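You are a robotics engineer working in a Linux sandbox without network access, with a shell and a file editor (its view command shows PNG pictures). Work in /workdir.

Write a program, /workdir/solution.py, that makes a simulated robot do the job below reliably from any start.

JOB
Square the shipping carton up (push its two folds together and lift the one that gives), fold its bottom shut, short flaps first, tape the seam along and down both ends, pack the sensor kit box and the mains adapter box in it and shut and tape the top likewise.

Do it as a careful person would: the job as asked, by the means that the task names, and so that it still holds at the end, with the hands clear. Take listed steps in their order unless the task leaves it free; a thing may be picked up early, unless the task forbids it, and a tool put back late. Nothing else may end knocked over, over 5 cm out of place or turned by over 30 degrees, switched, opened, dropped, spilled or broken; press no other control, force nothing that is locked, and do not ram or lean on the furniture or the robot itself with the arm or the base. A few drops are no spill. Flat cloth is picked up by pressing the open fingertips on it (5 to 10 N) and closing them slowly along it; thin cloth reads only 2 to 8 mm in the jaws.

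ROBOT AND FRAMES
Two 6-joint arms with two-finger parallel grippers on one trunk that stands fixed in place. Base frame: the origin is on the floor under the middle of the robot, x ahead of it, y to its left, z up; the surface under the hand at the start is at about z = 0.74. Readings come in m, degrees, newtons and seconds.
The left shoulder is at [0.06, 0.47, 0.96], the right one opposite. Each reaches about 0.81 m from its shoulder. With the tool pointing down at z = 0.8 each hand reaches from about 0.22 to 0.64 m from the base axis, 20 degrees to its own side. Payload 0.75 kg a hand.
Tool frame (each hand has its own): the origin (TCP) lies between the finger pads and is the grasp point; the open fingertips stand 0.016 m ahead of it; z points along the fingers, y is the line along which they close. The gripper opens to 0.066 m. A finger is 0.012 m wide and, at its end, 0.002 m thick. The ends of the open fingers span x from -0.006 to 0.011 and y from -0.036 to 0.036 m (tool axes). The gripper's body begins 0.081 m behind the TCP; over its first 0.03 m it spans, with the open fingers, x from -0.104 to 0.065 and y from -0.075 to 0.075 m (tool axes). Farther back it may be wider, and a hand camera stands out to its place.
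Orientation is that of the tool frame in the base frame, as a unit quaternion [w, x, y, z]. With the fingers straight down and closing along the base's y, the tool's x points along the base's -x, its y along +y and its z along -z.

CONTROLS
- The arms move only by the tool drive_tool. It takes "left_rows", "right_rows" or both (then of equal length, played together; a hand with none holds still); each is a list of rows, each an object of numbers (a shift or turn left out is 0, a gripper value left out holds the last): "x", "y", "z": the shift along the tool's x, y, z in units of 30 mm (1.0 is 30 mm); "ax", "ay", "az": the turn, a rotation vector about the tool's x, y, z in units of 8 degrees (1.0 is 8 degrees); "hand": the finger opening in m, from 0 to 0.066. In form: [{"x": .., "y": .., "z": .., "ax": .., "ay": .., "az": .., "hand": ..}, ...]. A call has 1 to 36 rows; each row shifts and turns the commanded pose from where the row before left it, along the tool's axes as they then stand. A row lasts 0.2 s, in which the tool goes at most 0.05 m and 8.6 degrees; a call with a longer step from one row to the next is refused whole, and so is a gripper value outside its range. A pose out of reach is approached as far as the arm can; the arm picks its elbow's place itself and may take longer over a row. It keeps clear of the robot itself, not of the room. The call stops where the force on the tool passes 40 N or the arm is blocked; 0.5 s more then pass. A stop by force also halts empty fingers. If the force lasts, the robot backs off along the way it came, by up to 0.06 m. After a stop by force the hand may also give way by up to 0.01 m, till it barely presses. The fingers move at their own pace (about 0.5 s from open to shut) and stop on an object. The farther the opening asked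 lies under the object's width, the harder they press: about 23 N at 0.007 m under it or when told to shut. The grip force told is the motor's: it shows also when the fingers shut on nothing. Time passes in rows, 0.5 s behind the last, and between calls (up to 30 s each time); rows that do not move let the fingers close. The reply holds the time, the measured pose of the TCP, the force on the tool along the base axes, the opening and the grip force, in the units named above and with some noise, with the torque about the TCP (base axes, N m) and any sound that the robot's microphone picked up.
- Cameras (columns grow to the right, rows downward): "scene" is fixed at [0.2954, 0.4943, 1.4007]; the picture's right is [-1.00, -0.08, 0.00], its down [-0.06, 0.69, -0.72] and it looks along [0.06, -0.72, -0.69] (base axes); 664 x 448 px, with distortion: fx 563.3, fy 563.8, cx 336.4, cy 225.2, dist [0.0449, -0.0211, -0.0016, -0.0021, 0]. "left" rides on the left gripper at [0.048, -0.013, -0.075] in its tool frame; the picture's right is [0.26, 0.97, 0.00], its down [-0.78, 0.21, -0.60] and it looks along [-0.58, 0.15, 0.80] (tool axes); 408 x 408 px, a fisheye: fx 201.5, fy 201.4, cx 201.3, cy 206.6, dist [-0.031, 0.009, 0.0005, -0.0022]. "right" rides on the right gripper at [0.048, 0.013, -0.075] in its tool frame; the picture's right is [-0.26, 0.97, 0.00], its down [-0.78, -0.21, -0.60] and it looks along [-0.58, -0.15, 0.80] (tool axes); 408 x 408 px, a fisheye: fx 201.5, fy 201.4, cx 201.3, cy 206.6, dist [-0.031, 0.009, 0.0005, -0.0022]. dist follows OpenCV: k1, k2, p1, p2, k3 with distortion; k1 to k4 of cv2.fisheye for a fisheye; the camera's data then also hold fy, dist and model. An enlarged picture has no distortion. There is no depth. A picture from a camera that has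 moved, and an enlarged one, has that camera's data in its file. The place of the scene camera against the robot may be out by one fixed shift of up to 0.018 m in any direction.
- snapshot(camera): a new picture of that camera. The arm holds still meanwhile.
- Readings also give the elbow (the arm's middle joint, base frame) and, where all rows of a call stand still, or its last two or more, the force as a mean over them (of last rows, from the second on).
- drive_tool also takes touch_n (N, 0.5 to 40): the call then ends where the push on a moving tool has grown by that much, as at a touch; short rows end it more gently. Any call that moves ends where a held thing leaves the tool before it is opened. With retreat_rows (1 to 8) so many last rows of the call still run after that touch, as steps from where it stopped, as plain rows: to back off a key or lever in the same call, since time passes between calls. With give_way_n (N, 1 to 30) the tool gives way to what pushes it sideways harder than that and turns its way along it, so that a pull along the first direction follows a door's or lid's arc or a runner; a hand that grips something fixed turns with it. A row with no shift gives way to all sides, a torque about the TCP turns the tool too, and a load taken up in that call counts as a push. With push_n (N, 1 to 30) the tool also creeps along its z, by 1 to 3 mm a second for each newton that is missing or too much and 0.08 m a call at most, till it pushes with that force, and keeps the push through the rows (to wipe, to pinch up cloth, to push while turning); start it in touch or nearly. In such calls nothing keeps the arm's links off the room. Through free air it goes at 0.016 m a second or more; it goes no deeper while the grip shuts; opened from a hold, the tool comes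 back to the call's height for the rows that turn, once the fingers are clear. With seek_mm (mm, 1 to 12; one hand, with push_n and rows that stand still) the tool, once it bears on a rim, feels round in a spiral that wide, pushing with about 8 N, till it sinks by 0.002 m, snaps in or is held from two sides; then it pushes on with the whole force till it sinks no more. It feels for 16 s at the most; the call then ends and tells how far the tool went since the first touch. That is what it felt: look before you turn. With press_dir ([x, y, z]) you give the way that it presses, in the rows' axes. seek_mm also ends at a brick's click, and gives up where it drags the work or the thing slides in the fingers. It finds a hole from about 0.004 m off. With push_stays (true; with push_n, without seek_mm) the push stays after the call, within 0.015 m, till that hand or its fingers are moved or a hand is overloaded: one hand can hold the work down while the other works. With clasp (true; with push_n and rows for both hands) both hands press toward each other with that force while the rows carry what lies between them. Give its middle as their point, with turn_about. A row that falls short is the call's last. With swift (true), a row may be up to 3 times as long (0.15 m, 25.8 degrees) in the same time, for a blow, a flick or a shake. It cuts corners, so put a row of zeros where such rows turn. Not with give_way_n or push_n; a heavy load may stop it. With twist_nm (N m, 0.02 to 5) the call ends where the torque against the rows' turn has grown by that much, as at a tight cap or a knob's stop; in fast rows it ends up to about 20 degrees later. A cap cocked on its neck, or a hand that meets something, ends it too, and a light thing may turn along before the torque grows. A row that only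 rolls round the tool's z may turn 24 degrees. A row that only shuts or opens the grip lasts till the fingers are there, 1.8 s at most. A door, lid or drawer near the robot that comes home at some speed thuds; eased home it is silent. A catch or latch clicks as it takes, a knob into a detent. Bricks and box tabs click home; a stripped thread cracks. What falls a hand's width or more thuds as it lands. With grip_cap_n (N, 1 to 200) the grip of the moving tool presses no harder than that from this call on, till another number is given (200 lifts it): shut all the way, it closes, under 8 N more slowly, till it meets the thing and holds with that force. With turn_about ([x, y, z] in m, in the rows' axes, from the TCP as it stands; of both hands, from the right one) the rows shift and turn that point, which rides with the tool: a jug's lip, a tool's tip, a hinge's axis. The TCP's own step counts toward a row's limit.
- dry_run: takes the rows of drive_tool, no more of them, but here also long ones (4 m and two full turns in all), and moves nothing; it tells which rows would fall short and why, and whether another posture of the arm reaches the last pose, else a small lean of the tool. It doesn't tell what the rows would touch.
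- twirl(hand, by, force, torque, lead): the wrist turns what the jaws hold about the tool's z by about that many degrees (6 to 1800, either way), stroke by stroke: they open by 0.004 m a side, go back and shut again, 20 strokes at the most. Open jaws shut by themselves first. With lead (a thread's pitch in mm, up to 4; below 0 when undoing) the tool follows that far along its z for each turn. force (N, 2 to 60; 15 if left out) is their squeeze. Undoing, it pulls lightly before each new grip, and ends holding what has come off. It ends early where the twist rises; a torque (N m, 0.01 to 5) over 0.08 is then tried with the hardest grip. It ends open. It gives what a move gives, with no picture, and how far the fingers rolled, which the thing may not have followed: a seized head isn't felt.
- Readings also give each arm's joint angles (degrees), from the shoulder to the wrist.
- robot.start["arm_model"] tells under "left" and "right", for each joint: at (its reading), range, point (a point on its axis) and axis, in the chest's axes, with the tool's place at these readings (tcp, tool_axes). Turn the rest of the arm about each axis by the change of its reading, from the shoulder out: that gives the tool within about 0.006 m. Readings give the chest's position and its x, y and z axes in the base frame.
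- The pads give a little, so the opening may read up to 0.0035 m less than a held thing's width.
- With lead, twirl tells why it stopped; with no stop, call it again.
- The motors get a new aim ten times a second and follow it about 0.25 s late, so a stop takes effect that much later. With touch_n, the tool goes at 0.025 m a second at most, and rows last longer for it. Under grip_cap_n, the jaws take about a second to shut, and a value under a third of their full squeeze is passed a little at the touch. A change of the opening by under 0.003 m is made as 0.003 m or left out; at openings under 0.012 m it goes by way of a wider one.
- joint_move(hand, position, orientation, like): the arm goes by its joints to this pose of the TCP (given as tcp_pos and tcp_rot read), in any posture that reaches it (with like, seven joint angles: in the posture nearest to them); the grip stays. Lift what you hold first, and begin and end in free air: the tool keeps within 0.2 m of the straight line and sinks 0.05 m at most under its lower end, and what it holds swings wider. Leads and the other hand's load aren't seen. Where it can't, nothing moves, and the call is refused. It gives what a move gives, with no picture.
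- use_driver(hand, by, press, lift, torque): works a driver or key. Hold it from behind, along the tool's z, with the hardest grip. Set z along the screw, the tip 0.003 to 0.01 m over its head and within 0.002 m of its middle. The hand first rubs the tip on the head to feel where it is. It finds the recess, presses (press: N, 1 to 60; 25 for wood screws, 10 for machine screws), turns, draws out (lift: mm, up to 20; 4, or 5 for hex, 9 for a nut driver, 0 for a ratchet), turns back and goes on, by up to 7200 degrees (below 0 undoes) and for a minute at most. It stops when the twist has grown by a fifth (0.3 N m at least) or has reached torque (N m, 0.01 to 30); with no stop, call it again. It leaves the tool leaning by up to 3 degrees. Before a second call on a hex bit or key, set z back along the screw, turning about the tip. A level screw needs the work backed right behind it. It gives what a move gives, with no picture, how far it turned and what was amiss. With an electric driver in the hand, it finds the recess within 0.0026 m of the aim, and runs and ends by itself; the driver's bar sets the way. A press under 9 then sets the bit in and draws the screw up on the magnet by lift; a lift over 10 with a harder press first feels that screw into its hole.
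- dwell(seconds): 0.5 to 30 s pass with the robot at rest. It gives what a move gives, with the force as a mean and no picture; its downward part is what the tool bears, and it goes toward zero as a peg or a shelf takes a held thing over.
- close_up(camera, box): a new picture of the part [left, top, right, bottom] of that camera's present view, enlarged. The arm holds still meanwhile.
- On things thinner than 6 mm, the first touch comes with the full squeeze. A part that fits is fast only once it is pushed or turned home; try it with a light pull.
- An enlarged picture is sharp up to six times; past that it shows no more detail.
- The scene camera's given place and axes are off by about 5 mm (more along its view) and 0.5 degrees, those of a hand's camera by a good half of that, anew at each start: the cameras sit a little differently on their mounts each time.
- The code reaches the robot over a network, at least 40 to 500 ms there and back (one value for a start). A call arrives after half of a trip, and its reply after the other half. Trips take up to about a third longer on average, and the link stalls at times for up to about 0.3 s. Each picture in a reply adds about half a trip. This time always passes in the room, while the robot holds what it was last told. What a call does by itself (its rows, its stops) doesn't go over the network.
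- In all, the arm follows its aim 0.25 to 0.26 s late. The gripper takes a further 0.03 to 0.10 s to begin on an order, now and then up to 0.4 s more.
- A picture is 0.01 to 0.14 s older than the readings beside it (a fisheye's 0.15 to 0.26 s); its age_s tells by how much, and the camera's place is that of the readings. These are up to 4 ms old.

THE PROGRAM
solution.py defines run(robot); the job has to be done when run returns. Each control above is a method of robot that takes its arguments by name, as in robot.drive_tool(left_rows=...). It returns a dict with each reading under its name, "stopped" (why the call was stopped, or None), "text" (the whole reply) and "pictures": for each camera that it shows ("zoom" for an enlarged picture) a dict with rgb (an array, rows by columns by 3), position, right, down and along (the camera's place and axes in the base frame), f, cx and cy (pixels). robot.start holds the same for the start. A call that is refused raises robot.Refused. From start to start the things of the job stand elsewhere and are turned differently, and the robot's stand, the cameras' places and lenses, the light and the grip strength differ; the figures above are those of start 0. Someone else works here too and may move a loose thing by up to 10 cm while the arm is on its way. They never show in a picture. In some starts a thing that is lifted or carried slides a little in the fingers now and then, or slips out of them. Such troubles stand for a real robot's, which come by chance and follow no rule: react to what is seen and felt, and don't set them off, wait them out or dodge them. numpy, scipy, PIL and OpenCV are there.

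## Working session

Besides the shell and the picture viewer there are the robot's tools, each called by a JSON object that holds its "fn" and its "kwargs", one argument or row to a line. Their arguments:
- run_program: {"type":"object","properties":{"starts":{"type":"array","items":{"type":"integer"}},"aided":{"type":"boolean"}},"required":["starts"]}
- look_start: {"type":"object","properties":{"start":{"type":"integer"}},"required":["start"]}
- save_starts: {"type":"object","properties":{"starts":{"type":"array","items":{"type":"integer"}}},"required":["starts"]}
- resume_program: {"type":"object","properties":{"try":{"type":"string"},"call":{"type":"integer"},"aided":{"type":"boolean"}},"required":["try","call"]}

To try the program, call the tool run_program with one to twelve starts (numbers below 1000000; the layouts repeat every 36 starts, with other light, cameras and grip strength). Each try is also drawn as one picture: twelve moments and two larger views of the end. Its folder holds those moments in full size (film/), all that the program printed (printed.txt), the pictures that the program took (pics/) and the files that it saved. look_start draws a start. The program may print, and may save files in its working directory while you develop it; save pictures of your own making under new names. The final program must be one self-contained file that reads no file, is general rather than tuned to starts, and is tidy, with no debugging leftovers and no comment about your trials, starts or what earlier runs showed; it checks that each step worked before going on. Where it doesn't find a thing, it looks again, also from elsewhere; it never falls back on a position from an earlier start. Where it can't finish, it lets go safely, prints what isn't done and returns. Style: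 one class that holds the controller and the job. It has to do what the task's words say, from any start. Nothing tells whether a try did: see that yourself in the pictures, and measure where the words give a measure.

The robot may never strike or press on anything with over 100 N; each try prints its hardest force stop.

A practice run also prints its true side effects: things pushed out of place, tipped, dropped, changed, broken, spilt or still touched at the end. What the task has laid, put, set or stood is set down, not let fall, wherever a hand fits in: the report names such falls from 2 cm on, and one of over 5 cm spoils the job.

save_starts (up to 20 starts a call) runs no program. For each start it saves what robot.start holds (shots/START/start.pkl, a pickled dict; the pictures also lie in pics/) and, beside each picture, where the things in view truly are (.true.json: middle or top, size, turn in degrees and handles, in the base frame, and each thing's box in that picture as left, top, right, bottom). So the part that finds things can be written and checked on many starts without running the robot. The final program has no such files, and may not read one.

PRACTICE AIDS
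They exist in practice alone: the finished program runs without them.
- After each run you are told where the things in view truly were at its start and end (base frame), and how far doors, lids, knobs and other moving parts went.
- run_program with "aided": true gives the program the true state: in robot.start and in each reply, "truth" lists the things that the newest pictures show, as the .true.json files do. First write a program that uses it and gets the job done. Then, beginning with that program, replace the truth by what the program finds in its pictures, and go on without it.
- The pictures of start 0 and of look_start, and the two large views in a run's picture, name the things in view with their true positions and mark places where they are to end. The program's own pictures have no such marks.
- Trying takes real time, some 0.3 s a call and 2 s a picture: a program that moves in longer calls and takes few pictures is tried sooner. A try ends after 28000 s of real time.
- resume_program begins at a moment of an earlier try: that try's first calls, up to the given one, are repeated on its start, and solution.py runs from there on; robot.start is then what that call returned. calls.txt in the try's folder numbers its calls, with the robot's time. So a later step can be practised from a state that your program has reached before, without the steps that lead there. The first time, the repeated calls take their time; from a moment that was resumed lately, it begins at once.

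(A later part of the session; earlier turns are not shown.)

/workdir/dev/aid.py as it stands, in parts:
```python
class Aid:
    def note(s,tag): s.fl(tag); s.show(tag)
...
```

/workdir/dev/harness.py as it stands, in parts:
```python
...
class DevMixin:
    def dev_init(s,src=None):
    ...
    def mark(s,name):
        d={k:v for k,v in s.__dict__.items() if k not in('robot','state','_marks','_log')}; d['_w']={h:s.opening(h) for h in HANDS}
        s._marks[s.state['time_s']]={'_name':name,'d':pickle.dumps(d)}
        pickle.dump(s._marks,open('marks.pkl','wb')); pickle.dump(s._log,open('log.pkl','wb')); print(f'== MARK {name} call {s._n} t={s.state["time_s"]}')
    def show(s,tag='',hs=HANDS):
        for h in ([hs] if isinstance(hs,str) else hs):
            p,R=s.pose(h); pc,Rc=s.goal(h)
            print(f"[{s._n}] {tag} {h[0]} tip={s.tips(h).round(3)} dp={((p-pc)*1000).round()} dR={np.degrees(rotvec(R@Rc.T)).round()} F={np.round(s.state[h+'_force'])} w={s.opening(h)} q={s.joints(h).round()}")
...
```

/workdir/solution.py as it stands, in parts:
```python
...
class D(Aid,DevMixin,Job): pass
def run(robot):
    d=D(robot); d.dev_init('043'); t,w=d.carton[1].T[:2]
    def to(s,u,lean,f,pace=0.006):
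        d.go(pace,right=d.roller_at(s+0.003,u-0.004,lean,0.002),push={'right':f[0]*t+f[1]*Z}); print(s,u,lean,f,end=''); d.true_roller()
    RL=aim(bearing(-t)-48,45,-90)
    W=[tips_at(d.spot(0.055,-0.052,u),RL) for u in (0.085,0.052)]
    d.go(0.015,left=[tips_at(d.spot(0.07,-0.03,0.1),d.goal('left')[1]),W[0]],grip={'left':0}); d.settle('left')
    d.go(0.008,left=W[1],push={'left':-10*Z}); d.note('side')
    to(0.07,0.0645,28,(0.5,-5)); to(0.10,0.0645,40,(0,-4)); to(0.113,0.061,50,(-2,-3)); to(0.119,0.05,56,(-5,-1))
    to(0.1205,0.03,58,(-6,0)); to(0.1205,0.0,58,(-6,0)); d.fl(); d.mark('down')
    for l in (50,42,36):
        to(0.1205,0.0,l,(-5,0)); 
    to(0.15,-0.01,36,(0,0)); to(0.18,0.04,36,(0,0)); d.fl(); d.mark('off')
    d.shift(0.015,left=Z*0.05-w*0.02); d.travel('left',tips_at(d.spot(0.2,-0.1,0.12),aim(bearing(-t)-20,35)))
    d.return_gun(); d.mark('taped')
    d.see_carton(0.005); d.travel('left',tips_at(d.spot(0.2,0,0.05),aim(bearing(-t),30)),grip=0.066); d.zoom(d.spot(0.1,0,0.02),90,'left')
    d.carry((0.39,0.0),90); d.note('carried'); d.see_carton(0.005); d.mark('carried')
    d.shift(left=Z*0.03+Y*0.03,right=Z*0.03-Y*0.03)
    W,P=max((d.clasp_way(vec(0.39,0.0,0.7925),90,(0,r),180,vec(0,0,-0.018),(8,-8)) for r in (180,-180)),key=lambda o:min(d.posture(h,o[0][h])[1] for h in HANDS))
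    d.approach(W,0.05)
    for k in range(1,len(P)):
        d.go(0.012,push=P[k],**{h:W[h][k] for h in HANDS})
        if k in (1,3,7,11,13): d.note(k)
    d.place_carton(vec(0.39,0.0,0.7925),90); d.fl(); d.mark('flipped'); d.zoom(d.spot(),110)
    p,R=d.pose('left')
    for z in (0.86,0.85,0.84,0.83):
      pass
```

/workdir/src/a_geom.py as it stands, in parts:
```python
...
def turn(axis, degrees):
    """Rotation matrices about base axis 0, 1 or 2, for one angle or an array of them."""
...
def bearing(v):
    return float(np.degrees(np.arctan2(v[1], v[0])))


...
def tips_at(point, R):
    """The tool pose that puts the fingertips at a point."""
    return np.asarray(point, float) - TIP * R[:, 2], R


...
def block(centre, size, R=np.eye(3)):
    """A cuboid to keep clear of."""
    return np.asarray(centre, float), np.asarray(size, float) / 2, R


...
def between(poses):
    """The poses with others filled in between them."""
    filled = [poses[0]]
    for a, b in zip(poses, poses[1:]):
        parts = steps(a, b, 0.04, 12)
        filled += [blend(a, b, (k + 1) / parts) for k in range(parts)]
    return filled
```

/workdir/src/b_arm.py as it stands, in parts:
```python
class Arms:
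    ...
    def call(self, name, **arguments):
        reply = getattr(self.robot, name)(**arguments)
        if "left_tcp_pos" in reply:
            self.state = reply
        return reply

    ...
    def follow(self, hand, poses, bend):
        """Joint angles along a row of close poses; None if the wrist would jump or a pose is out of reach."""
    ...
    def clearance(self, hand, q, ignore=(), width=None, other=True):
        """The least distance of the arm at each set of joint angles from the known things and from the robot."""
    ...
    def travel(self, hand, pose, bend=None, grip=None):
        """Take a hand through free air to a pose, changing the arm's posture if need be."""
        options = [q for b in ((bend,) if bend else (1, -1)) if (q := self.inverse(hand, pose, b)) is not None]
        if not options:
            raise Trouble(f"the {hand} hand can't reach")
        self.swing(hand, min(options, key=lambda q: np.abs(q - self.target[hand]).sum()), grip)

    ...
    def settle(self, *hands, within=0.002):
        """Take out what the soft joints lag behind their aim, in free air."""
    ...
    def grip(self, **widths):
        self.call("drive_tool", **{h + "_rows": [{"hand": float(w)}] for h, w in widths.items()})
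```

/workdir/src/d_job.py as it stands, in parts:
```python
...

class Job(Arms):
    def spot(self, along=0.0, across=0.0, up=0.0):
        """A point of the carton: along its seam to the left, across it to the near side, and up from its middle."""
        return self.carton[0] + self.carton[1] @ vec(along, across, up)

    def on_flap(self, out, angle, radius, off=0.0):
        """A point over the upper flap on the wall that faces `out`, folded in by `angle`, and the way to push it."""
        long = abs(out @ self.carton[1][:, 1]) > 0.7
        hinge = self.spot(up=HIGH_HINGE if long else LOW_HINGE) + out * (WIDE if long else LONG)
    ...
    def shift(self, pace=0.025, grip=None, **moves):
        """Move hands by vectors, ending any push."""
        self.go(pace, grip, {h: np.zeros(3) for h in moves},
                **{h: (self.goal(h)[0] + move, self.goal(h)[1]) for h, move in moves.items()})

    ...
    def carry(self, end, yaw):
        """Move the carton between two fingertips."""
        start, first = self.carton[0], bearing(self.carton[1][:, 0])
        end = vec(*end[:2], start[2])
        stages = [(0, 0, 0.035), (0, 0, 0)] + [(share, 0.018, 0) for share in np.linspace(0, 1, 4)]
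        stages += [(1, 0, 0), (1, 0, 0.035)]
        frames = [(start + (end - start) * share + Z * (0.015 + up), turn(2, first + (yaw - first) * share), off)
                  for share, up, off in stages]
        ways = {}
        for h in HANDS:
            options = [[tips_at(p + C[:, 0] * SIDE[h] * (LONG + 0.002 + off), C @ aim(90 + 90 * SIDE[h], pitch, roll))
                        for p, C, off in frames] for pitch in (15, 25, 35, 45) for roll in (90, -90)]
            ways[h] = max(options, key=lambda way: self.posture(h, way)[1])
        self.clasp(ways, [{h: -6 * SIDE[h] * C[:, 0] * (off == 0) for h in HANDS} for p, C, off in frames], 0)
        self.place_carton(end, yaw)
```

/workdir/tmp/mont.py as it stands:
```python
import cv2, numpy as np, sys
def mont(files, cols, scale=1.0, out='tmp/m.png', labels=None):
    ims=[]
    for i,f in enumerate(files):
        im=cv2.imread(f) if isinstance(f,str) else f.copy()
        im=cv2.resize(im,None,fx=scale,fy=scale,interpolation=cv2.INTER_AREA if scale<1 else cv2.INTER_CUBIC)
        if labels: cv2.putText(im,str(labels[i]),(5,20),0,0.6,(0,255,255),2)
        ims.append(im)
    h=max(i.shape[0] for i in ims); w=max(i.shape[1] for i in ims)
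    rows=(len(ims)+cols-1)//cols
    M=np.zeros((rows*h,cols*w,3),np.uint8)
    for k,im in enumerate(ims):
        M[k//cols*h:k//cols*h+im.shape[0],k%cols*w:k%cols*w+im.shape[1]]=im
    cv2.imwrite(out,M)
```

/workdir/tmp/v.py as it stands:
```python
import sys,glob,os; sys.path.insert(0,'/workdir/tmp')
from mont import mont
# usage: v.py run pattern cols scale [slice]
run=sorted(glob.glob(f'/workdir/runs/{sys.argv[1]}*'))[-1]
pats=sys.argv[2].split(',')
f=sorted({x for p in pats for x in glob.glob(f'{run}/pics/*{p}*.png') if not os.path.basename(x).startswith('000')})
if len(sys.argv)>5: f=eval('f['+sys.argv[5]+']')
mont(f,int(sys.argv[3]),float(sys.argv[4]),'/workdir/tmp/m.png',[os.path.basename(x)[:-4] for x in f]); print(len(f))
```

{"fn": "resume_program", "kwargs": {
  "try": "043_start9",
  "call": 155,
  "aided": true
}}

```text
start 9: the program crashed; ended at 393 s after 55 calls; force stops 0; side effects: pk carton back bottom is still touched; picture: runs/049_start9/film.png
truly, at the start (base frame, m): sensor kit box middle [0.631, 0.087, 0.76], turned 86.0 degrees; shipping carton inside top [0.406, -0.058, 0.818], turned -90.0 degrees; mains adapter box middle [0.5, 0.184, 0.76], turned 149.0 degrees; shipping carton back bottom flap middle [0.36, -0.208, 0.751], turned to 0.0 degrees (shut 90.0, open 0.0); shipping carton left bottom flap middle [0.366, -0.028, 0.748], turned to 0.0 degrees (shut 90.0, open 0.0); shipping carton front bottom flap middle [0.361, -0.058, 0.742], turned to 0.0 degrees (shut 90.0, open 0.0); blue patch lead middle [0.363, 0.322, 0.743]; shipping carton right bottom flap middle [0.364, -0.238, 0.744], turned to -0.0 degrees (shut 90.0, open 0.0); shipping carton back wall middle [0.449, -0.209, 0.751],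 turned to 178.0 degrees (shut 90.0, open 0.0); shipping carton left wall middle [0.45, -0.029, 0.748], turned to 2.0 degrees (shut 90.0, open 0.0); blue patch plug middle [0.472, 0.298, 0.746], turned -90.0 degrees; shipping carton right wall middle [0.449, -0.239, 0.744], turned to 2.0 degrees (shut 90.0, open 0.0); blue patch plug middle [0.472, 0.346, 0.746], turned -90.0 degrees; shipping carton left top flap middle [0.535, -0.029, 0.748], turned to 0.0 degrees (shut 90.0, open 0.0); shipping carton back top flap middle [0.538, -0.209, 0.751], turned to 0.0 degrees (shut 90.0, open 0.0); shipping carton front top flap middle [0.539, -0.059, 0.742], turned to 0.0 degrees (shut 90.0, open 0.0)
truly, at the end (base frame, m): shipping carton middle [0.355, 0.022, 0.963], turned -39.0 degrees; sensor kit box middle [0.646, 0.088, 0.76], turned 95.0 degrees; shipping carton inside top [0.404, 0.089, 0.994], turned -39.0 degrees; mains adapter box middle [0.517, 0.154, 0.76], turned 166.0 degrees; shipping carton left bottom flap middle [0.35, 0.134, 0.979], turned to 101.1 degrees (shut 90.0, open 0.0); shipping carton back bottom flap middle [0.426, 0.122, 0.992], turned to 90.4 degrees (shut 90.0, open 0.0); shipping carton back wall middle [0.45, 0.14, 0.937], turned to 88.6 degrees (shut 90.0, open 0.0); shipping carton left wall middle [0.32, 0.148, 0.936], turned to 91.4 degrees (shut 90.0, open 0.0); shipping carton front bottom flap middle [0.38, 0.061, 1.005], turned to 90.6 degrees (shut 90.0, open 0.0); shipping carton right bottom flap middle [0.456, 0.045, 0.997], turned to 100.8 degrees (shut 90.0, open 0.0); shipping carton back top flap middle [0.449, 0.121, 0.85], turned to 0.9 degrees (shut 90.0, open 0.0); shipping carton left top flap middle [0.319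, 0.131, 0.853], turned to -0.0 degrees (shut 90.0, open 0.0); shipping carton right wall middle [0.485, 0.014, 0.963], turned to 91.4 degrees (shut 90.0, open 0.0); shipping carton front top flap middle [0.353, 0.003, 0.876], turned to -1.1 degrees (shut 90.0, open 0.0); shipping carton right top flap middle [0.483, -0.003, 0.88], turned to 0.4 degrees (shut 90.0, open 0.0); blue patch plug middle [0.472, 0.298, 0.746], turned -90.0 degrees
truly, parts that move: shipping carton back bottom flap turns from 90 (shut) to 0 (open) degrees: 0 at the start, 0 to 91 on the way, 90.4 at the end; shipping carton left bottom flap turns from 90 (shut) to 0 (open) degrees: 0 at the start, 0 to 106.4 on the way, 101.1 at the end; shipping carton front bottom flap turns from 90 (shut) to 0 (open) degrees: 0 at the start, 0 to 90.8 on the way, 90.6 at the end; shipping carton right bottom flap turns from 90 (shut) to 0 (open) degrees: -0 at the start, -0 to 102.7 on the way, 100.8 at the end; shipping carton back wall turns from 90 (shut) to 0 (open) degrees: 178 at the start, 88.4 to 178 on the way, 88.6 at the end; shipping carton left wall turns from 90 (shut) to 0 (open) degrees: 2 at the start, 2 to 91.6 on the way, 91.4 at the end; shipping carton right wall turns from 90 (shut) to 0 (open) degrees: 2 at the start, 2 to 91.6 on the way, 91.4 at the end; shipping carton left top flap turns from 90 (shut) to 0 (open) degrees: 0 at the start, 0 to 0 on the way, -0 at the end
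 5.  58.] drot [-0.1  0.4  1.4] yaw -53.0 tilt 90 F [-7.  5. -1.] w 0.0217
0.113 0.061 50 (-2, -3)   roller true [105.   1.  65.] read [109.   4.  58.] drot [-0.1  0.5  1.8] yaw -54.0 tilt 89 F [-5.  4.  2.] w 0.0217
0.119 0.05 56 (-5, -1)   roller true [88. -3. 64.] read [91.  0. 58.] drot [-0.1  0.6  1.8] yaw -56.0 tilt 88 F [-7.  7.  2.] w 0.0217
  !![169] heard: rip
0.1205 0.03 58 (-6, 0)   roller true [73. -2. 65.] read [81. -1. 49.] drot [-0.   0.3  5.2] yaw -57.0 tilt 88 F [-2.  2.  5.] w 0.0222
  !![171] heard: rip
0.1205 0.0 58 (-6, 0)   roller true [61. -3. 65.] read [80. -6. 28.] drot [ 0.3 -1.4 12.2] yaw -59.0 tilt 80 F [ 3. -2.  9.] w 0.0251
[173]  wall 92 bot L103 R103 F91 B91 top L0 R0 F2 B1 c=[ 0.4   -0.118  0.866] yaw=-53 tilt=90
== MARK down call 173 t=324.4
0.1205 0.0 50 (-5, 0)   roller true [57. -1. 66.] read [83. -6. 26.] drot [ 0.4 -2.  13.5] yaw -59.0 tilt 79 F [ 8. -5.  8.] w 0.0255
  !![176] heard: rip
0.1205 0.0 42 (-5, 0)   roller true [51. -2. 64.] read [82. -7. 29.] drot [ 0.3 -1.8 13.3] yaw -58.0 tilt 80 F [ 6. -5. 10.] w 0.0256
0.1205 0.0 36 (-5, 0)   roller true [45. -2. 65.] read [80. -8. 32.] drot [ 0.4 -2.2 13.5] yaw -58.0 tilt 80 F [ 5. -3. 12.] w 0.0256
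  !![180] heard: rip
0.15 -0.01 36 (0, 0)   roller true [86. -1. 63.] read [134. -11.  20.] drot [ 0.7 -3.6 18.6] yaw -58.0 tilt 74 F [-7.  3. 11.] w 0.0289
  !![182] heard: snap
0.18 0.04 36 (0, 0)   roller true [199.  28.  30.] read [189.   9.  32.] drot [ 1.  -5.3 -3.6] yaw -65.0 tilt 86 F [-10.   7.  -6.] w 0.0226
[184]  wall 92 bot L106 R103 F91 B91 top L0 R0 F2 B1 c=[ 0.399 -0.119  0.866] yaw=-53 tilt=90
== MARK off call 184 t=339.1
== MARK taped call 192 t=363.9
[208] carried wall 91 bot L101 R101 F91 B90 top L-0 R0 F-1 B1 c=[0.402 0.052 0.92 ] yaw=-39 tilt=100
[208] carried l tip=[0.391 0.144 0.949] dp=[ 1.  1. -1.] dR=[0. 0. 0.] F=[ 5. -2.  0.] w=0.0 q=[ 20.  18. 120.  94.  66. -46.]
[208] carried r tip=[ 0.389 -0.142  0.949] dp=[-1.  1. -0.] dR=[ 0.  0. -0.] F=[ 5.  2. -2.] w=0.0 q=[ 20.  18. 120.  94.  66. -46.]
== MARK carried call 209 t=390.1
Traceback (most recent call last):
  File "solution.py", line 22, in run
    d.approach(W,0.05)
    ~~~~~~~~~~^^^^^^^^
  File "<string>", line 33, in approach
<run_path>.Trouble: the left hand can't reach
```

View /workdir/runs/049_start9/film.png

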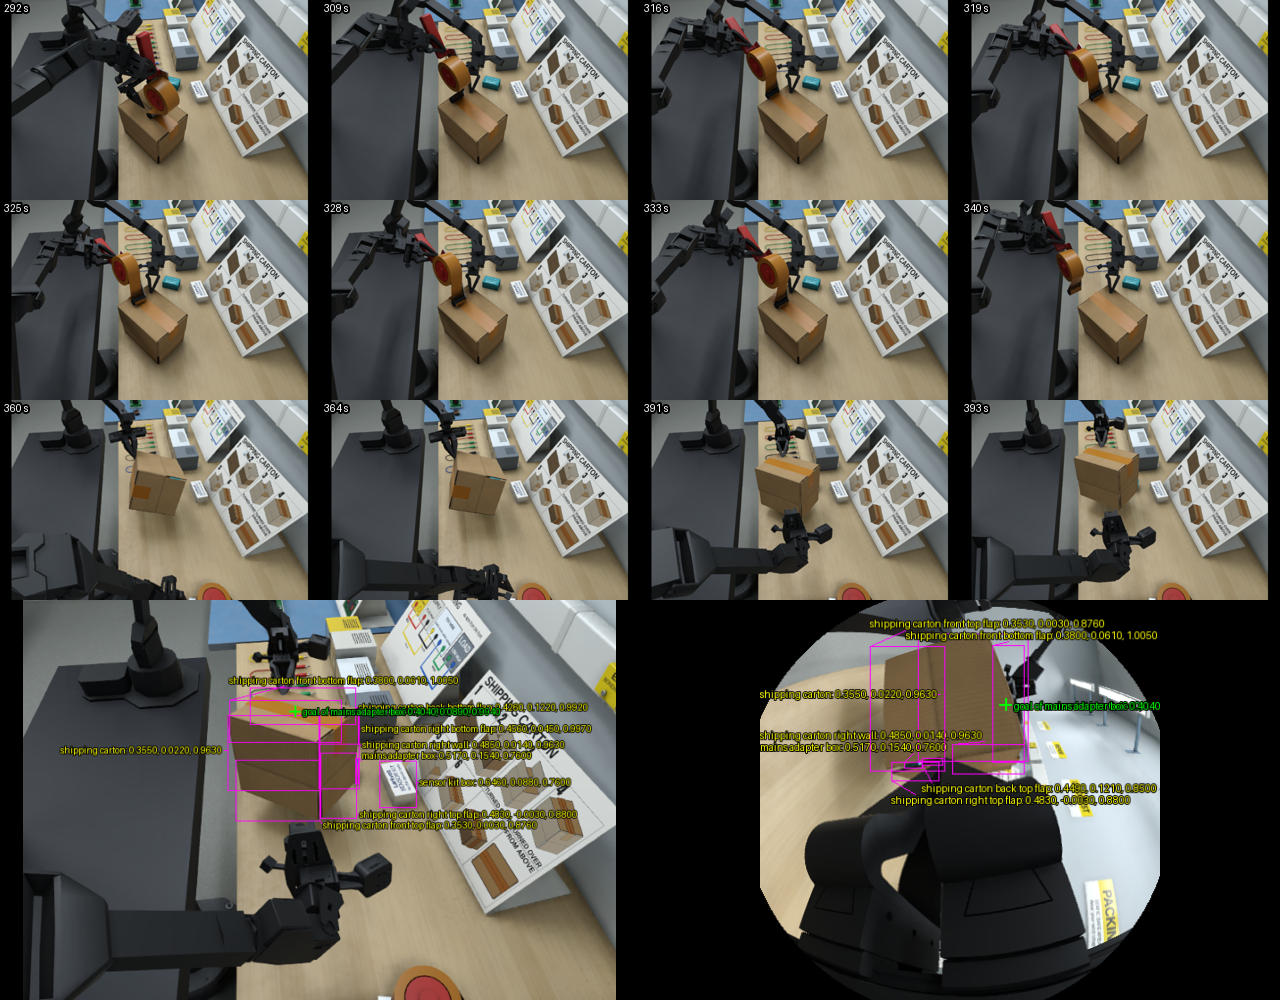

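```bash
cd /workdir; head -8 runs/049*/printed.txt | cut -c1-200; ls runs/049*/pics | tr '\n' ' '; python3 - <<'EOF'
import cv2,glob
f=sorted(glob.glob('/workdir/runs/049*/film/*.png'))
import numpy as np
ims=[cv2.imread(x) for x in (f[1],f[7],f[8],f[11])]
print([i.shape for i in ims])
ims=[cv2.resize(i[60:330,200:500],None,fx=2,fy=2,interpolation=cv2.INTER_CUBIC) for i in ims]
cv2.imwrite('/workdir/tmp/m.png',np.vstack([np.hstack(ims[:2]),np.hstack(ims[2:])]))
EOF
```

```text
restored leftup 291.7 292.7
[160] side wall 92 bot L103 R103 F91 B91 top L0 R0 F2 B1 c=[ 0.4   -0.118  0.866] yaw=-53 tilt=90
[160] side l tip=[ 0.408 -0.039  0.918] dp=[-1.  3. -0.] dR=[ 0.  1. -0.] F=[-2.  5. 17.] w=0.0 q=[43. 39. 67. 46. 57. 12.]
[160] side r tip=[ 0.407 -0.116  1.115] dp=[-13.  10.   0.] dR=[ 4.  3. -1.] F=[-1. -2.  1.] w=0.0217 q=[ 54.  -4.  97. -31.  43.  28.]
  !![161] heard: rip, rip, rip
0.07 0.0645 28 (0.5, -5)   roller true [79.  3. 65.] read [85.  7. 59.] drot [-0.1  0.8  1.7] yaw -53.0 tilt 90 F [-3.  2.  2.] w 0.0217
  !![163] heard: rip
0.1 0.0645 40 (0, -4)   roller true [104.   3.  64.] read [108.   5.  58.] drot [-0.1  0.4  1.4] yaw -53.0 tilt 90 F [-7.  5. -1.] w 0.0217
204_zoom.json 204_zoom.png 209_scene.json 209_scene.png 211_scene.json 211_scene.png 213_scene.json 213_scene.png 215_scene.json 215_scene.png 217_scene.json 217_scene.png 219_scene.json 219_scene.png 221_scene.json 221_scene.png 222_scene.json 222_scene.png 224_scene.json 224_scene.png 226_scene.json 226_scene.png 228_scene.json 228_scene.png 230_scene.json 230_scene.png 232_scene.json 232_scene.png 233_scene.json 233_scene.png 243_scene.json 243_scene.png 245_left.json 245_left.png 246_zoom.json 246_zoom.png 259_scene.json 259_scene.png 260_scene.json 260_scene.png [(400, 640, 3), (400, 640, 3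), (400, 640, 3), (400, 640, 3)]
```

View /workdir/tmp/m.png

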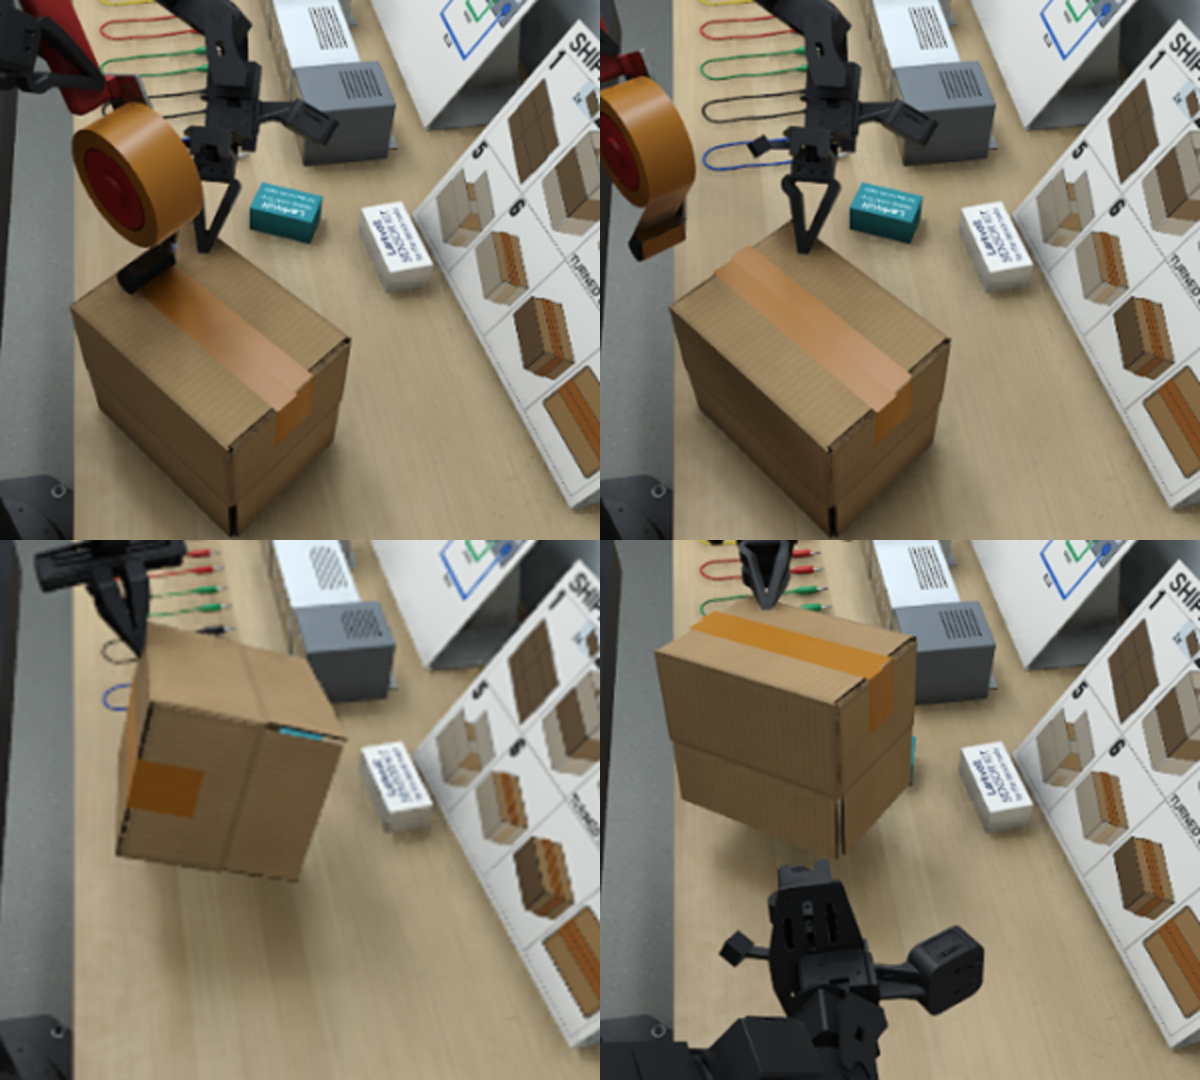

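```bash
cd /workdir; python3 - <<'EOF'
s=open('solution.py').read()
s=s.replace("aim(bearing(-t)-48,45,-90)","aim(bearing(-t)-48,45)").replace("-10*Z","-11*Z")
s=s.replace("to(0.10,0.0645,40,(0,-4)); to(0.113,0.061,50,(-2,-3)); to(0.119,0.05,56,(-5,-1))\n    to(0.1205,0.03,58,(-6,0));","to(0.10,0.0645,38,(0.5,-4)); to(0.115,0.06,46,(0,-2)); to(0.121,0.048,53,(-1,-1))\n    to(0.1205,0.044,56,(-5,-1)); to(0.1205,0.02,57,(-5.5,0));").replace("to(0.1205,0.0,58,(-6,0))","to(0.1205,0.0,57,(-5.5,0))")
s=s.replace("(-5,0)); ","(-4,0)); ").replace("(50,42,36)","(49,42)").replace("-0.01,36,","0.0,40,").replace("0.04,36,","0.04,40,")
open('solution.py','w').write(s)
s=open('src/d_job.py').read()
s=s.replace("-6 * SIDE[h] * C[:, 0]","-4 * SIDE[h] * C[:, 0]")
open('src/d_job.py','w').write(s)
EOF
python3 dev/offline.py 043 leftup 2>&1| grep -v roller | tail -2 | cut -c1-200
```

```text
[241]  wall 92 bot L103 R103 F91 B91 top L0 R0 F1 B1 c=[ 0.4   -0.118  0.866] yaw=-53 tilt=90
== MARK flipped call 241 t=401.5999999999998
```

{"fn": "resume_program", "kwargs": {
  "try": "043_start9",
  "call": 155,
  "aided": true
}}

```text
start 9: the program ran to its end; ended at 441 s after 81 calls; force stops 0; side effects: none; picture: runs/050_start9/film.png
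truly, at the start (base frame, m): sensor kit box middle [0.631, 0.087, 0.76], turned 86.0 degrees; shipping carton inside top [0.406, -0.058, 0.818], turned -90.0 degrees; mains adapter box middle [0.5, 0.184, 0.76], turned 149.0 degrees; shipping carton back bottom flap middle [0.36, -0.208, 0.751], turned to 0.0 degrees (shut 90.0, open 0.0); shipping carton left bottom flap middle [0.366, -0.028, 0.748], turned to 0.0 degrees (shut 90.0, open 0.0); shipping carton front bottom flap middle [0.361, -0.058, 0.742], turned to 0.0 degrees (shut 90.0, open 0.0); blue patch lead middle [0.363, 0.322, 0.743]; shipping carton right bottom flap middle [0.364, -0.238, 0.744], turned to -0.0 degrees (shut 90.0, open 0.0); shipping carton back wall middle [0.449, -0.209, 0.751], turned to 178.0 degrees (shut 90.0, open 0.0); shipping carton left wall middle [0.45, -0.029, 0.748], turned to 2.0 degrees (shut 90.0, open 0.0); blue patch plug middle [0.472, 0.298, 0.746], turned -90.0 degrees; shipping carton right wall middle [0.449, -0.239, 0.744], turned to 2.0 degrees (shut 90.0, open 0.0); blue patch plug middle [0.472, 0.346, 0.746], turned -90.0 degrees; shipping carton left top flap middle [0.535, -0.029, 0.748], turned to 0.0 degrees (shut 90.0, open 0.0); shipping carton back top flap middle [0.538, -0.209, 0.751], turned to 0.0 degrees (shut 90.0, open 0.0); shipping carton front top flap middle [0.539, -0.059, 0.742], turned to 0.0 degrees (shut 90.0, open 0.0)
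truly, at the end (base frame, m): shipping carton middle [0.469, -0.005, 0.792], turned -90.0 degrees; sensor kit box middle [0.646, 0.088, 0.76], turned 95.0 degrees; shipping carton inside top [0.392, -0.005, 0.748], turned -90.0 degrees; mains adapter box middle [0.523, 0.164, 0.76], turned 153.0 degrees; shipping carton right wall middle [0.393, -0.11, 0.792], turned to 91.6 degrees (shut 90.0, open 0.0); shipping carton left wall middle [0.391, 0.104, 0.792], turned to 91.6 degrees (shut 90.0, open 0.0); shipping carton right top flap middle [0.393, -0.11, 0.877], turned to 0.4 degrees (shut 90.0, open 0.0); shipping carton left top flap middle [0.391, 0.104, 0.877], turned to 0.0 degrees (shut 90.0, open 0.0); shipping carton right bottom flap middle [0.394, -0.072, 0.752], turned to 99.4 degrees (shut 90.0, open 0.0); shipping carton left bottom flap middle [0.39, 0.066, 0.752], turned to 99.4 degrees (shut 90.0, open 0.0); blue patch plug middle [0.472, 0.298, 0.746], turned -90.0 degrees; shipping carton front bottom flap middle [0.431, -0.005, 0.742], turned to 90.6 degrees (shut 90.0, open 0.0); shipping carton back bottom flap middle [0.353, -0.001, 0.742], turned to 90.5 degrees (shut 90.0, open 0.0); blue patch lead middle [0.363, 0.322, 0.743]; shipping carton back wall middle [0.315, -0.002, 0.792], turned to 88.4 degrees (shut 90.0, open 0.0); shipping carton front top flap middle [0.47, -0.005, 0.881], turned to -1.3 degrees (shut 90.0, open 0.0)
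truly, parts that move: shipping carton back bottom flap turns from 90 (shut) to 0 (open) degrees: 0 at the start, 0 to 90.8 on the way, 90.5 at the end; shipping carton left bottom flap turns from 90 (shut) to 0 (open) degrees: 0 at the start, 0 to 102.7 on the way, 99.4 at the end; shipping carton front bottom flap turns from 90 (shut) to 0 (open) degrees: 0 at the start, 0 to 90.8 on the way, 90.6 at the end; shipping carton right bottom flap turns from 90 (shut) to 0 (open) degrees: -0 at the start, -0 to 102.7 on the way, 99.4 at the end; shipping carton back wall turns from 90 (shut) to 0 (open) degrees: 178 at the start, 88.4 to 178 on the way, 88.4 at the end; shipping carton left wall turns from 90 (shut) to 0 (open) degrees: 2 at the start, 2 to 91.6 on the way, 91.6 at the end; shipping carton right wall turns from 90 (shut) to 0 (open) degrees: 2 at the start, 2 to 91.6 on the way, 91.6 at the end; shipping carton left top flap turns from 90 (shut) to 0 (open) degrees: 0 at the start, 0 to 0 on the way, 0 at the end
4
[184]  wall 92 bot L103 R103 F91 B91 top L0 R0 F1 B1 c=[ 0.4   -0.118  0.866] yaw=-53 tilt=90
== MARK off call 184 t=337.7
  !![187] heard: snap
== MARK taped call 192 t=361.9
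[208] carried wall 92 bot L102 R102 F91 B91 top L0 R0 F0 B1 c=[0.394 0.001 0.866] yaw=-93 tilt=90
[208] carried l tip=[0.387 0.145 0.878] dp=[-3.  2. -3.] dR=[ 1.  1. -0.] F=[ 4. -2. -3.] w=0.0 q=[ 20.  29. 121. -82. -67. -58.]
[208] carried r tip=[ 0.392 -0.142  0.884] dp=[2. 1. 3.] dR=[ 1. -0. -0.] F=[ 5.  3. -2.] w=0.0 q=[ 28.  17. 113.  63.  45. -18.]
== MARK carried call 209 t=390.9
[217] 1 wall 92 bot L102 R102 F91 B91 top L0 R0 F-2 B4 c=[0.402 0.001 0.866] yaw=-95 tilt=90
[217] 1 l tip=[0.398 0.109 0.849] dp=[-3.  0.  1.] dR=[-0.  0. -0.] F=[-3. 19.  5.] w=0.0505 q=[  23.   42.  111.  -77.  -74. -153.]
[217] 1 r tip=[ 0.384 -0.108  0.849] dp=[-4. -1.  1.] dR=[ 0. -0.  0.] F=[ -7. -20.   6.] w=0.0505 q=[  25.   39.  119.  -66.  -72. -160.]
[220] 3 wall 92 bot L102 R102 F91 B91 top L0 R0 F-2 B1 c=[0.401 0.003 0.93 ] yaw=-93 tilt=90
[220] 3 l tip=[0.394 0.111 0.91 ] dp=[-1.  3. -5.] dR=[ 0.  0. -0.] F=[ 5. 13. -5.] w=0.0502 q=[  23.   30.  116.  -77.  -71. -146.]
[220] 3 r tip=[ 0.384 -0.106  0.913] dp=[-5.  1. -2.] dR=[-0.  0.  0.] F=[ -1. -14.  -4.] w=0.0503 q=[  25.   28.  120.  -71.  -69. -149.]
[225] 7 wall 92 bot L101 R101 F91 B91 top L0 R0 F-1 B1 c=[ 0.422 -0.002  0.906] yaw=-93 tilt=179
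[225] 7 l tip=[0.392 0.108 0.912] dp=[-3. -1. -3.] dR=[ 0.  0. -0.] F=[ 4. 12. -4.] w=0.0502 q=[ 23.  35. 116. -71. -79. -62.]
[225] 7 r tip=[ 0.391 -0.109  0.915] dp=[ 2. -1.  0.] dR=[ 0.  0. -1.] F=[  2. -13.  -2.] w=0.0502 q=[ 24.  33. 119. -66. -78. -65.]
[230] 11 wall 92 bot L100 R101 F91 B90 top L0 R0 F-1 B1 c=[ 0.396 -0.004  0.888] yaw=-91 tilt=90
[230] 11 l tip=[0.387 0.106 0.912] dp=[-9. -2. -3.] dR=[ 0. -0. -1.] F=[-6. 16.  2.] w=0.0505 q=[ 24.  30. 116. -77. -71.  34.]
[230] 11 r tip=[ 0.39  -0.11   0.916] dp=[ 1. -2.  1.] dR=[ 0. -0. -0.] F=[ -4. -16.   3.] w=0.0503 q=[ 24.  28. 120. -72. -69.  31.]
[233] 13 wall 92 bot L99 R101 F91 B90 top L0 R0 F-1 B1 c=[ 0.393 -0.004  0.792] yaw=-89 tilt=90
[233] 13 l tip=[0.383 0.104 0.823] dp=[-6. -4. 12.] dR=[-2. -0. -1.] F=[-7. 23. 16.] w=0.0507 q=[ 25.  46. 114. -70. -76.  19.]
[233] 13 r tip=[ 0.392 -0.112  0.814] dp=[ 2. -4.  3.] dR=[ 0.  0. -1.] F=[ -6. -21.   7.] w=0.0503 q=[ 24.  46. 114. -70. -75.  19.]
[235]  wall 92 bot L99 R101 F91 B90 top L0 R0 F-1 B1 c=[ 0.392 -0.003  0.792] yaw=-89 tilt=90
== MARK flipped call 235 t=440.0
```

```bash
cd /workdir; head -24 runs/050*/printed.txt | cut -c1-170; python3 tmp/v.py 050 zoom 2 0.9
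```

```text
restored leftup 291.7 292.7
[160] side wall 92 bot L103 R103 F91 B91 top L0 R0 F2 B1 c=[ 0.398 -0.118  0.866] yaw=-53 tilt=90
[160] side l tip=[ 0.408 -0.044  0.924] dp=[-1. -2.  6.] dR=[-1.  0.  0.] F=[ 2. -1. 17.] w=0.0 q=[ 44.  39.  67.  47.  56. -78.]
[160] side r tip=[ 0.407 -0.116  1.115] dp=[-14.  10.   1.] dR=[ 4.  3. -1.] F=[-0. -2.  2.] w=0.0217 q=[ 54.  -4.  97. -31.  43.  28.]
  !![161] heard: rip, rip, rip, rip
0.07 0.0645 28 (0.5, -5)   roller true [77.  3. 65.] read [84.  7. 59.] drot [-0.2  0.8  1.5] yaw -53.0 tilt 90 F [-5.  4. -0.] w 0.0217
  !![163] heard: rip
0.1 0.0645 38 (0.5, -4)   roller true [119.   8.  54.] read [122.  11.  50.] drot [-0.1  0.7  0.9] yaw -54.0 tilt 89 F [-4.  4. -5.] w 0.0217
0.115 0.06 46 (0, -2)   roller true [125.   7.  49.] read [128.  11.  43.] drot [-0.1  0.8  1.1] yaw -54.0 tilt 89 F [-8.  6. -7.] w 0.0217
0.121 0.048 53 (-1, -1)   roller true [122.   6.  40.] read [124.   8.  35.] drot [-0.1  0.3  1. ] yaw -55.0 tilt 88 F [-9.  7. -6.] w 0.0217
  !![169] heard: rip
0.1205 0.044 56 (-5, -1)   roller true [122.   5.  30.] read [116.   9.  32.] drot [-0.2  0.9 -2.3] yaw -55.0 tilt 87 F [-4.  7. -5.] w 0.022
  !![171] heard: rip
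0.1205 0.02 57 (-5.5, 0)   roller true [121.  -1.   6.] read [112.   7.  13.] drot [-0.4  2.2 -4. ] yaw -54.0 tilt 87 F [ 6.  0. -1.] w 0.0224
0.1205 0.0 57 (-5.5, 0)   roller true [120.  -1. -13.] read [112.   7.  -7.] drot [-0.4  2.2 -3.7] yaw -54.0 tilt 87 F [ 7. -0. -2.] w 0.0224
[175]  wall 92 bot L103 R103 F91 B91 top L0 R0 F1 B1 c=[ 0.4   -0.118  0.866] yaw=-53 tilt=90
== MARK down call 175 t=326.1
0.1205 0.0 49 (-4, 0)   roller true [121.   0. -16.] read [111.   7. -11.] drot [-0.4  2.  -4.1] yaw -54.0 tilt 87 F [12. -7. -5.] w 0.0224
0.1205 0.0 42 (-4, 0)   roller true [123.  -0. -10.] read [112.   7.  -7.] drot [-0.4  2.  -4. ] yaw -53.0 tilt 88 F [12. -5. -3.] w 0.0224
0.15 0.0 40 (0, 0)   roller true [167.  -1.  -9.] read [158.   9.  -8.] drot [-0.5  2.6 -3.6] yaw -51.0 tilt 89 F [-8.  6. -5.] w 0.0224
0.18 0.04 40 (0, 0)   roller true [198.  -0.  30.] read [189.   8.  32.] drot [-0.4  2.4 -3.5] yaw -51.0 tilt 89 F [-10.   7.  -8.] w 0.0224
[184]  wall 92 bot L103 R103 F91 B91 top L0 R0 F1 B1 c=[ 0.4   -0.118  0.866] yaw=-53 tilt=90
== MARK off call 184 t=337.7
  !![187] heard: snap
3
```

View /workdir/tmp/m.png

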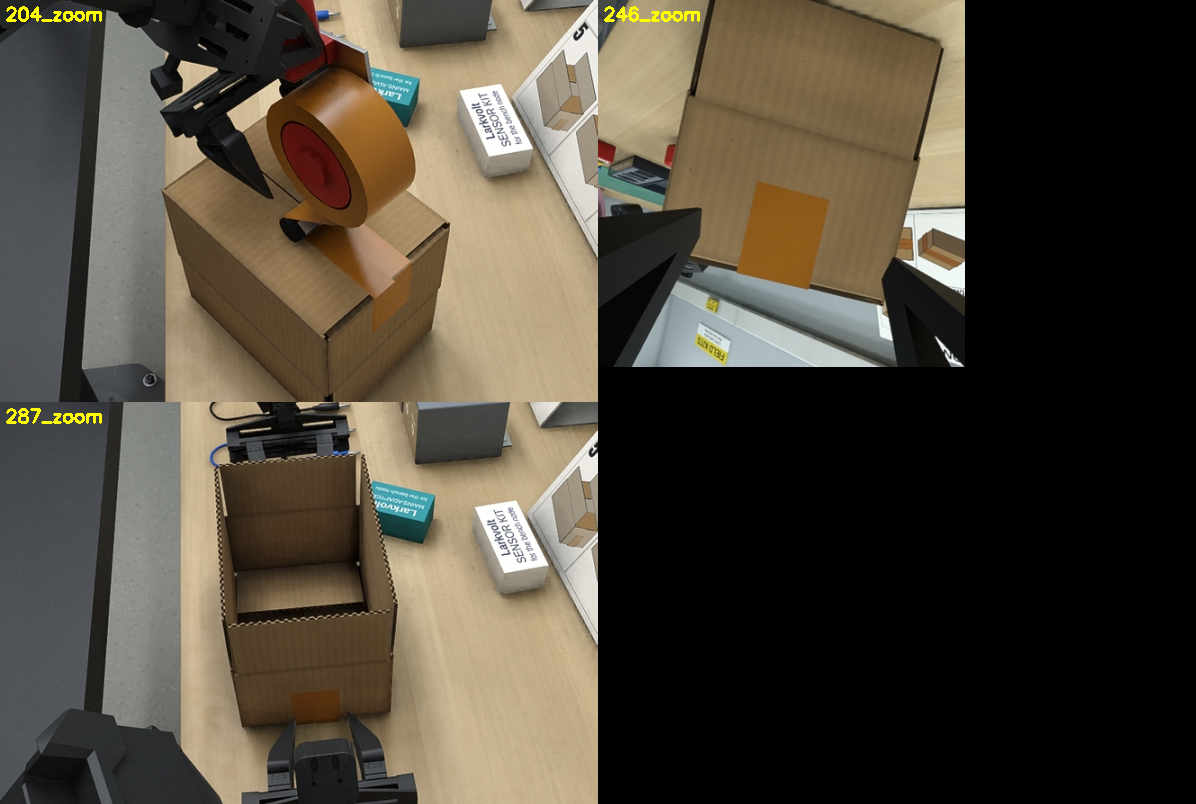

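```bash
cd /workdir; cat >> src/d_job.py <<'EOF'

    def best_way(self, options, ignore=(), width=None):
        """Of (hand, poses, merit) options, the one that the arm goes through most freely, with its wrist bend."""
        best = None, 0
        for hand, way, merit in options:
            for bend in (1, -1):
                path = self.follow(hand, between(way), bend)
                if path is not None:
                    spare = min((path - LOW).min(), (HIGH - path).min(), np.abs(path[:, 4]).min() - 8)
                    gap = self.clearance(hand, path, ignore, width, other=False).min()
                    score = min(spare, 12, 1000 * gap) * merit
                    if score > best[1]:
                        best = (hand, way, bend), score
        return best[0]

    def grips_on(self, name, hands=HANDS):
        centre, yaw = self.boxes[name]
        tools = [(aim(yaw + back, pitch, roll), 1 + pitch / 45) for back in (0, 180) for pitch in (90, 76, 62, 48)
                 for roll in (0, 180)]
        return [(h, [(centre + Z * up - R[:, 2] * off, R) for up, off in ((0.012, 0.06), (0.012, 0), (0.07, 0))], merit)
                for h in hands for R, merit in tools]

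    def pick(self, name, hands=HANDS):
        hand, way, bend = self.best_way(self.grips_on(name, hands), [name], 0.066)
        self.travel(hand, way[0], bend, 0.066)
        self.settle(hand)
        self.go(0.012, **{hand: way[1]})
        self.settle(hand)
        self.grip(**{hand: 0.03})
        centre, yaw = self.boxes[name]
        p, R = way[1]
        held = R.T @ (centre - p), R.T @ turn(2, yaw)
        self.load[hand] = np.array([(*(held[0] + held[1][:, 0] * a), 0.032) for a in (-0.03, 0, 0.03)])
        del self.solids[name]
        self.go(0.012, **{hand: way[2]})
        return hand, held

    def release(self, hand):
        self.grip(**{hand: 0.066})
        self.load[hand] = np.zeros((0, 4))

    def park(self, name, spot):
        hand, (offset, axes) = self.pick(name)
        ways = {yaw: [(spot + Z * up - R @ offset, R) for up in (0.06, 0.002, 0.06)]
                for yaw in range(0, 360, 30) for R in [turn(2, yaw) @ axes.T]}
        load, self.load[hand] = self.load[hand], np.zeros((0, 4))
        _, way, bend = self.best_way([(hand, way, 1) for way in ways.values()])
        self.load[hand] = load
        self.travel(hand, way[0], bend)
        self.settle(hand)
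        self.go(0.008, **{hand: way[1]})
        self.note("parked")
        self.release(hand)
        self.shift(0.015, **{hand: Z * 0.07})
        self.place_box(name, spot, bearing((way[0][1] @ axes)[:, 0]))

    def place_box(self, name, centre, yaw):
        self.boxes[name] = np.asarray(centre, float), yaw
        self.solids[name] = block(centre, BOXES[name], turn(2, yaw))
EOF
sed -i 's/^class Job(Arms):/BOXES = {"sensor kit box": vec(0.11, 0.054, 0.04), "mains adapter box": vec(0.082, 0.05, 0.04)}\n\n\nclass Job(Arms):/' src/d_job.py
cat >> dev/aid.py <<'EOF'
    def see_box(s,name):
        s.call('snapshot',camera='scene'); b=s._truth[name]; s.__dict__.setdefault('boxes',{}); s.place_box(name,b['centre'],b['yaw']); print('  box',name,b['centre'],b['yaw'],b['tilt'])
EOF
cat > solution.py <<'EOF'
for f in ('src/a_geom','src/b_arm','src/d_job','dev/harness','dev/aid'): exec(open(f'/workdir/{f}.py').read())
class D(Aid,DevMixin,Job): pass
def run(robot):
    d=D(robot); d.dev_init('050'); K,A=BOXES
    d.shift(left=Z*0.1+Y*0.03,right=Z*0.1-Y*0.03)
    d.travel('right',tips_at(vec(0.3,-0.35,1.0),aim(0,90)))
    d.travel('left',tips_at(vec(0.1,0.08,0.9),aim(0,90)),grip=0.066); d.settle('left'); d.show('over','left')
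    print(d.call('dry_run',left_rows=[{'z':0.33}]*9)['text'][:900]); d.call('snapshot',camera='left')
    d.see_box(K); d.see_box(A); d.mark('look')
    d.park(A,vec(0.10,0.08,0.85)); d.see_box(A); d.call('snapshot',camera='left'); d.mark('parkedA')
    print(d.best_way(d.grips_on(K),[K],0.066))
EOF
python3 dev/offline.py 050 flipped 2>&1| tail -12 | cut -c1-200
```

```text
restored flipped 440.0 440.0
[241] over l tip=[0.1   0.077 0.898] dp=[-0. -3. -2.] dR=[0. 0. 0.] F=[0 0 0] w=0.066 q=[ 84.  13. 102.  -0.  65.  85.]

  box sensor kit box [0.646, 0.088, 0.76] 95.0 0
  box mains adapter box [0.523, 0.164, 0.76] 153.0 0
== MARK look call 245 t=455.8999999999999
[264] parked wall 92 bot L99 R101 F91 B90 top L0 R0 F-1 B1 c=[ 0.392 -0.003  0.792] yaw=-89 tilt=90
[264] parked l tip=[0.1   0.081 0.845] dp=[-0.  1. -3.] dR=[ 0.  0. -0.] F=[0 0 0] w=0.03 q=[ 84.  17. 107.  -0.  56. -96.]
[264] parked r tip=[ 0.302 -0.349  1.008] dp=[1. 1. 8.] dR=[ 0. -1.  0.] F=[0 0 0] w=0.0503 q=[ 27. -17. 115.  -0.  81.  27.]
  box mains adapter box [0.523, 0.164, 0.76] 153.0 0
== MARK parkedA call 268 t=486.2999999999996
None
```

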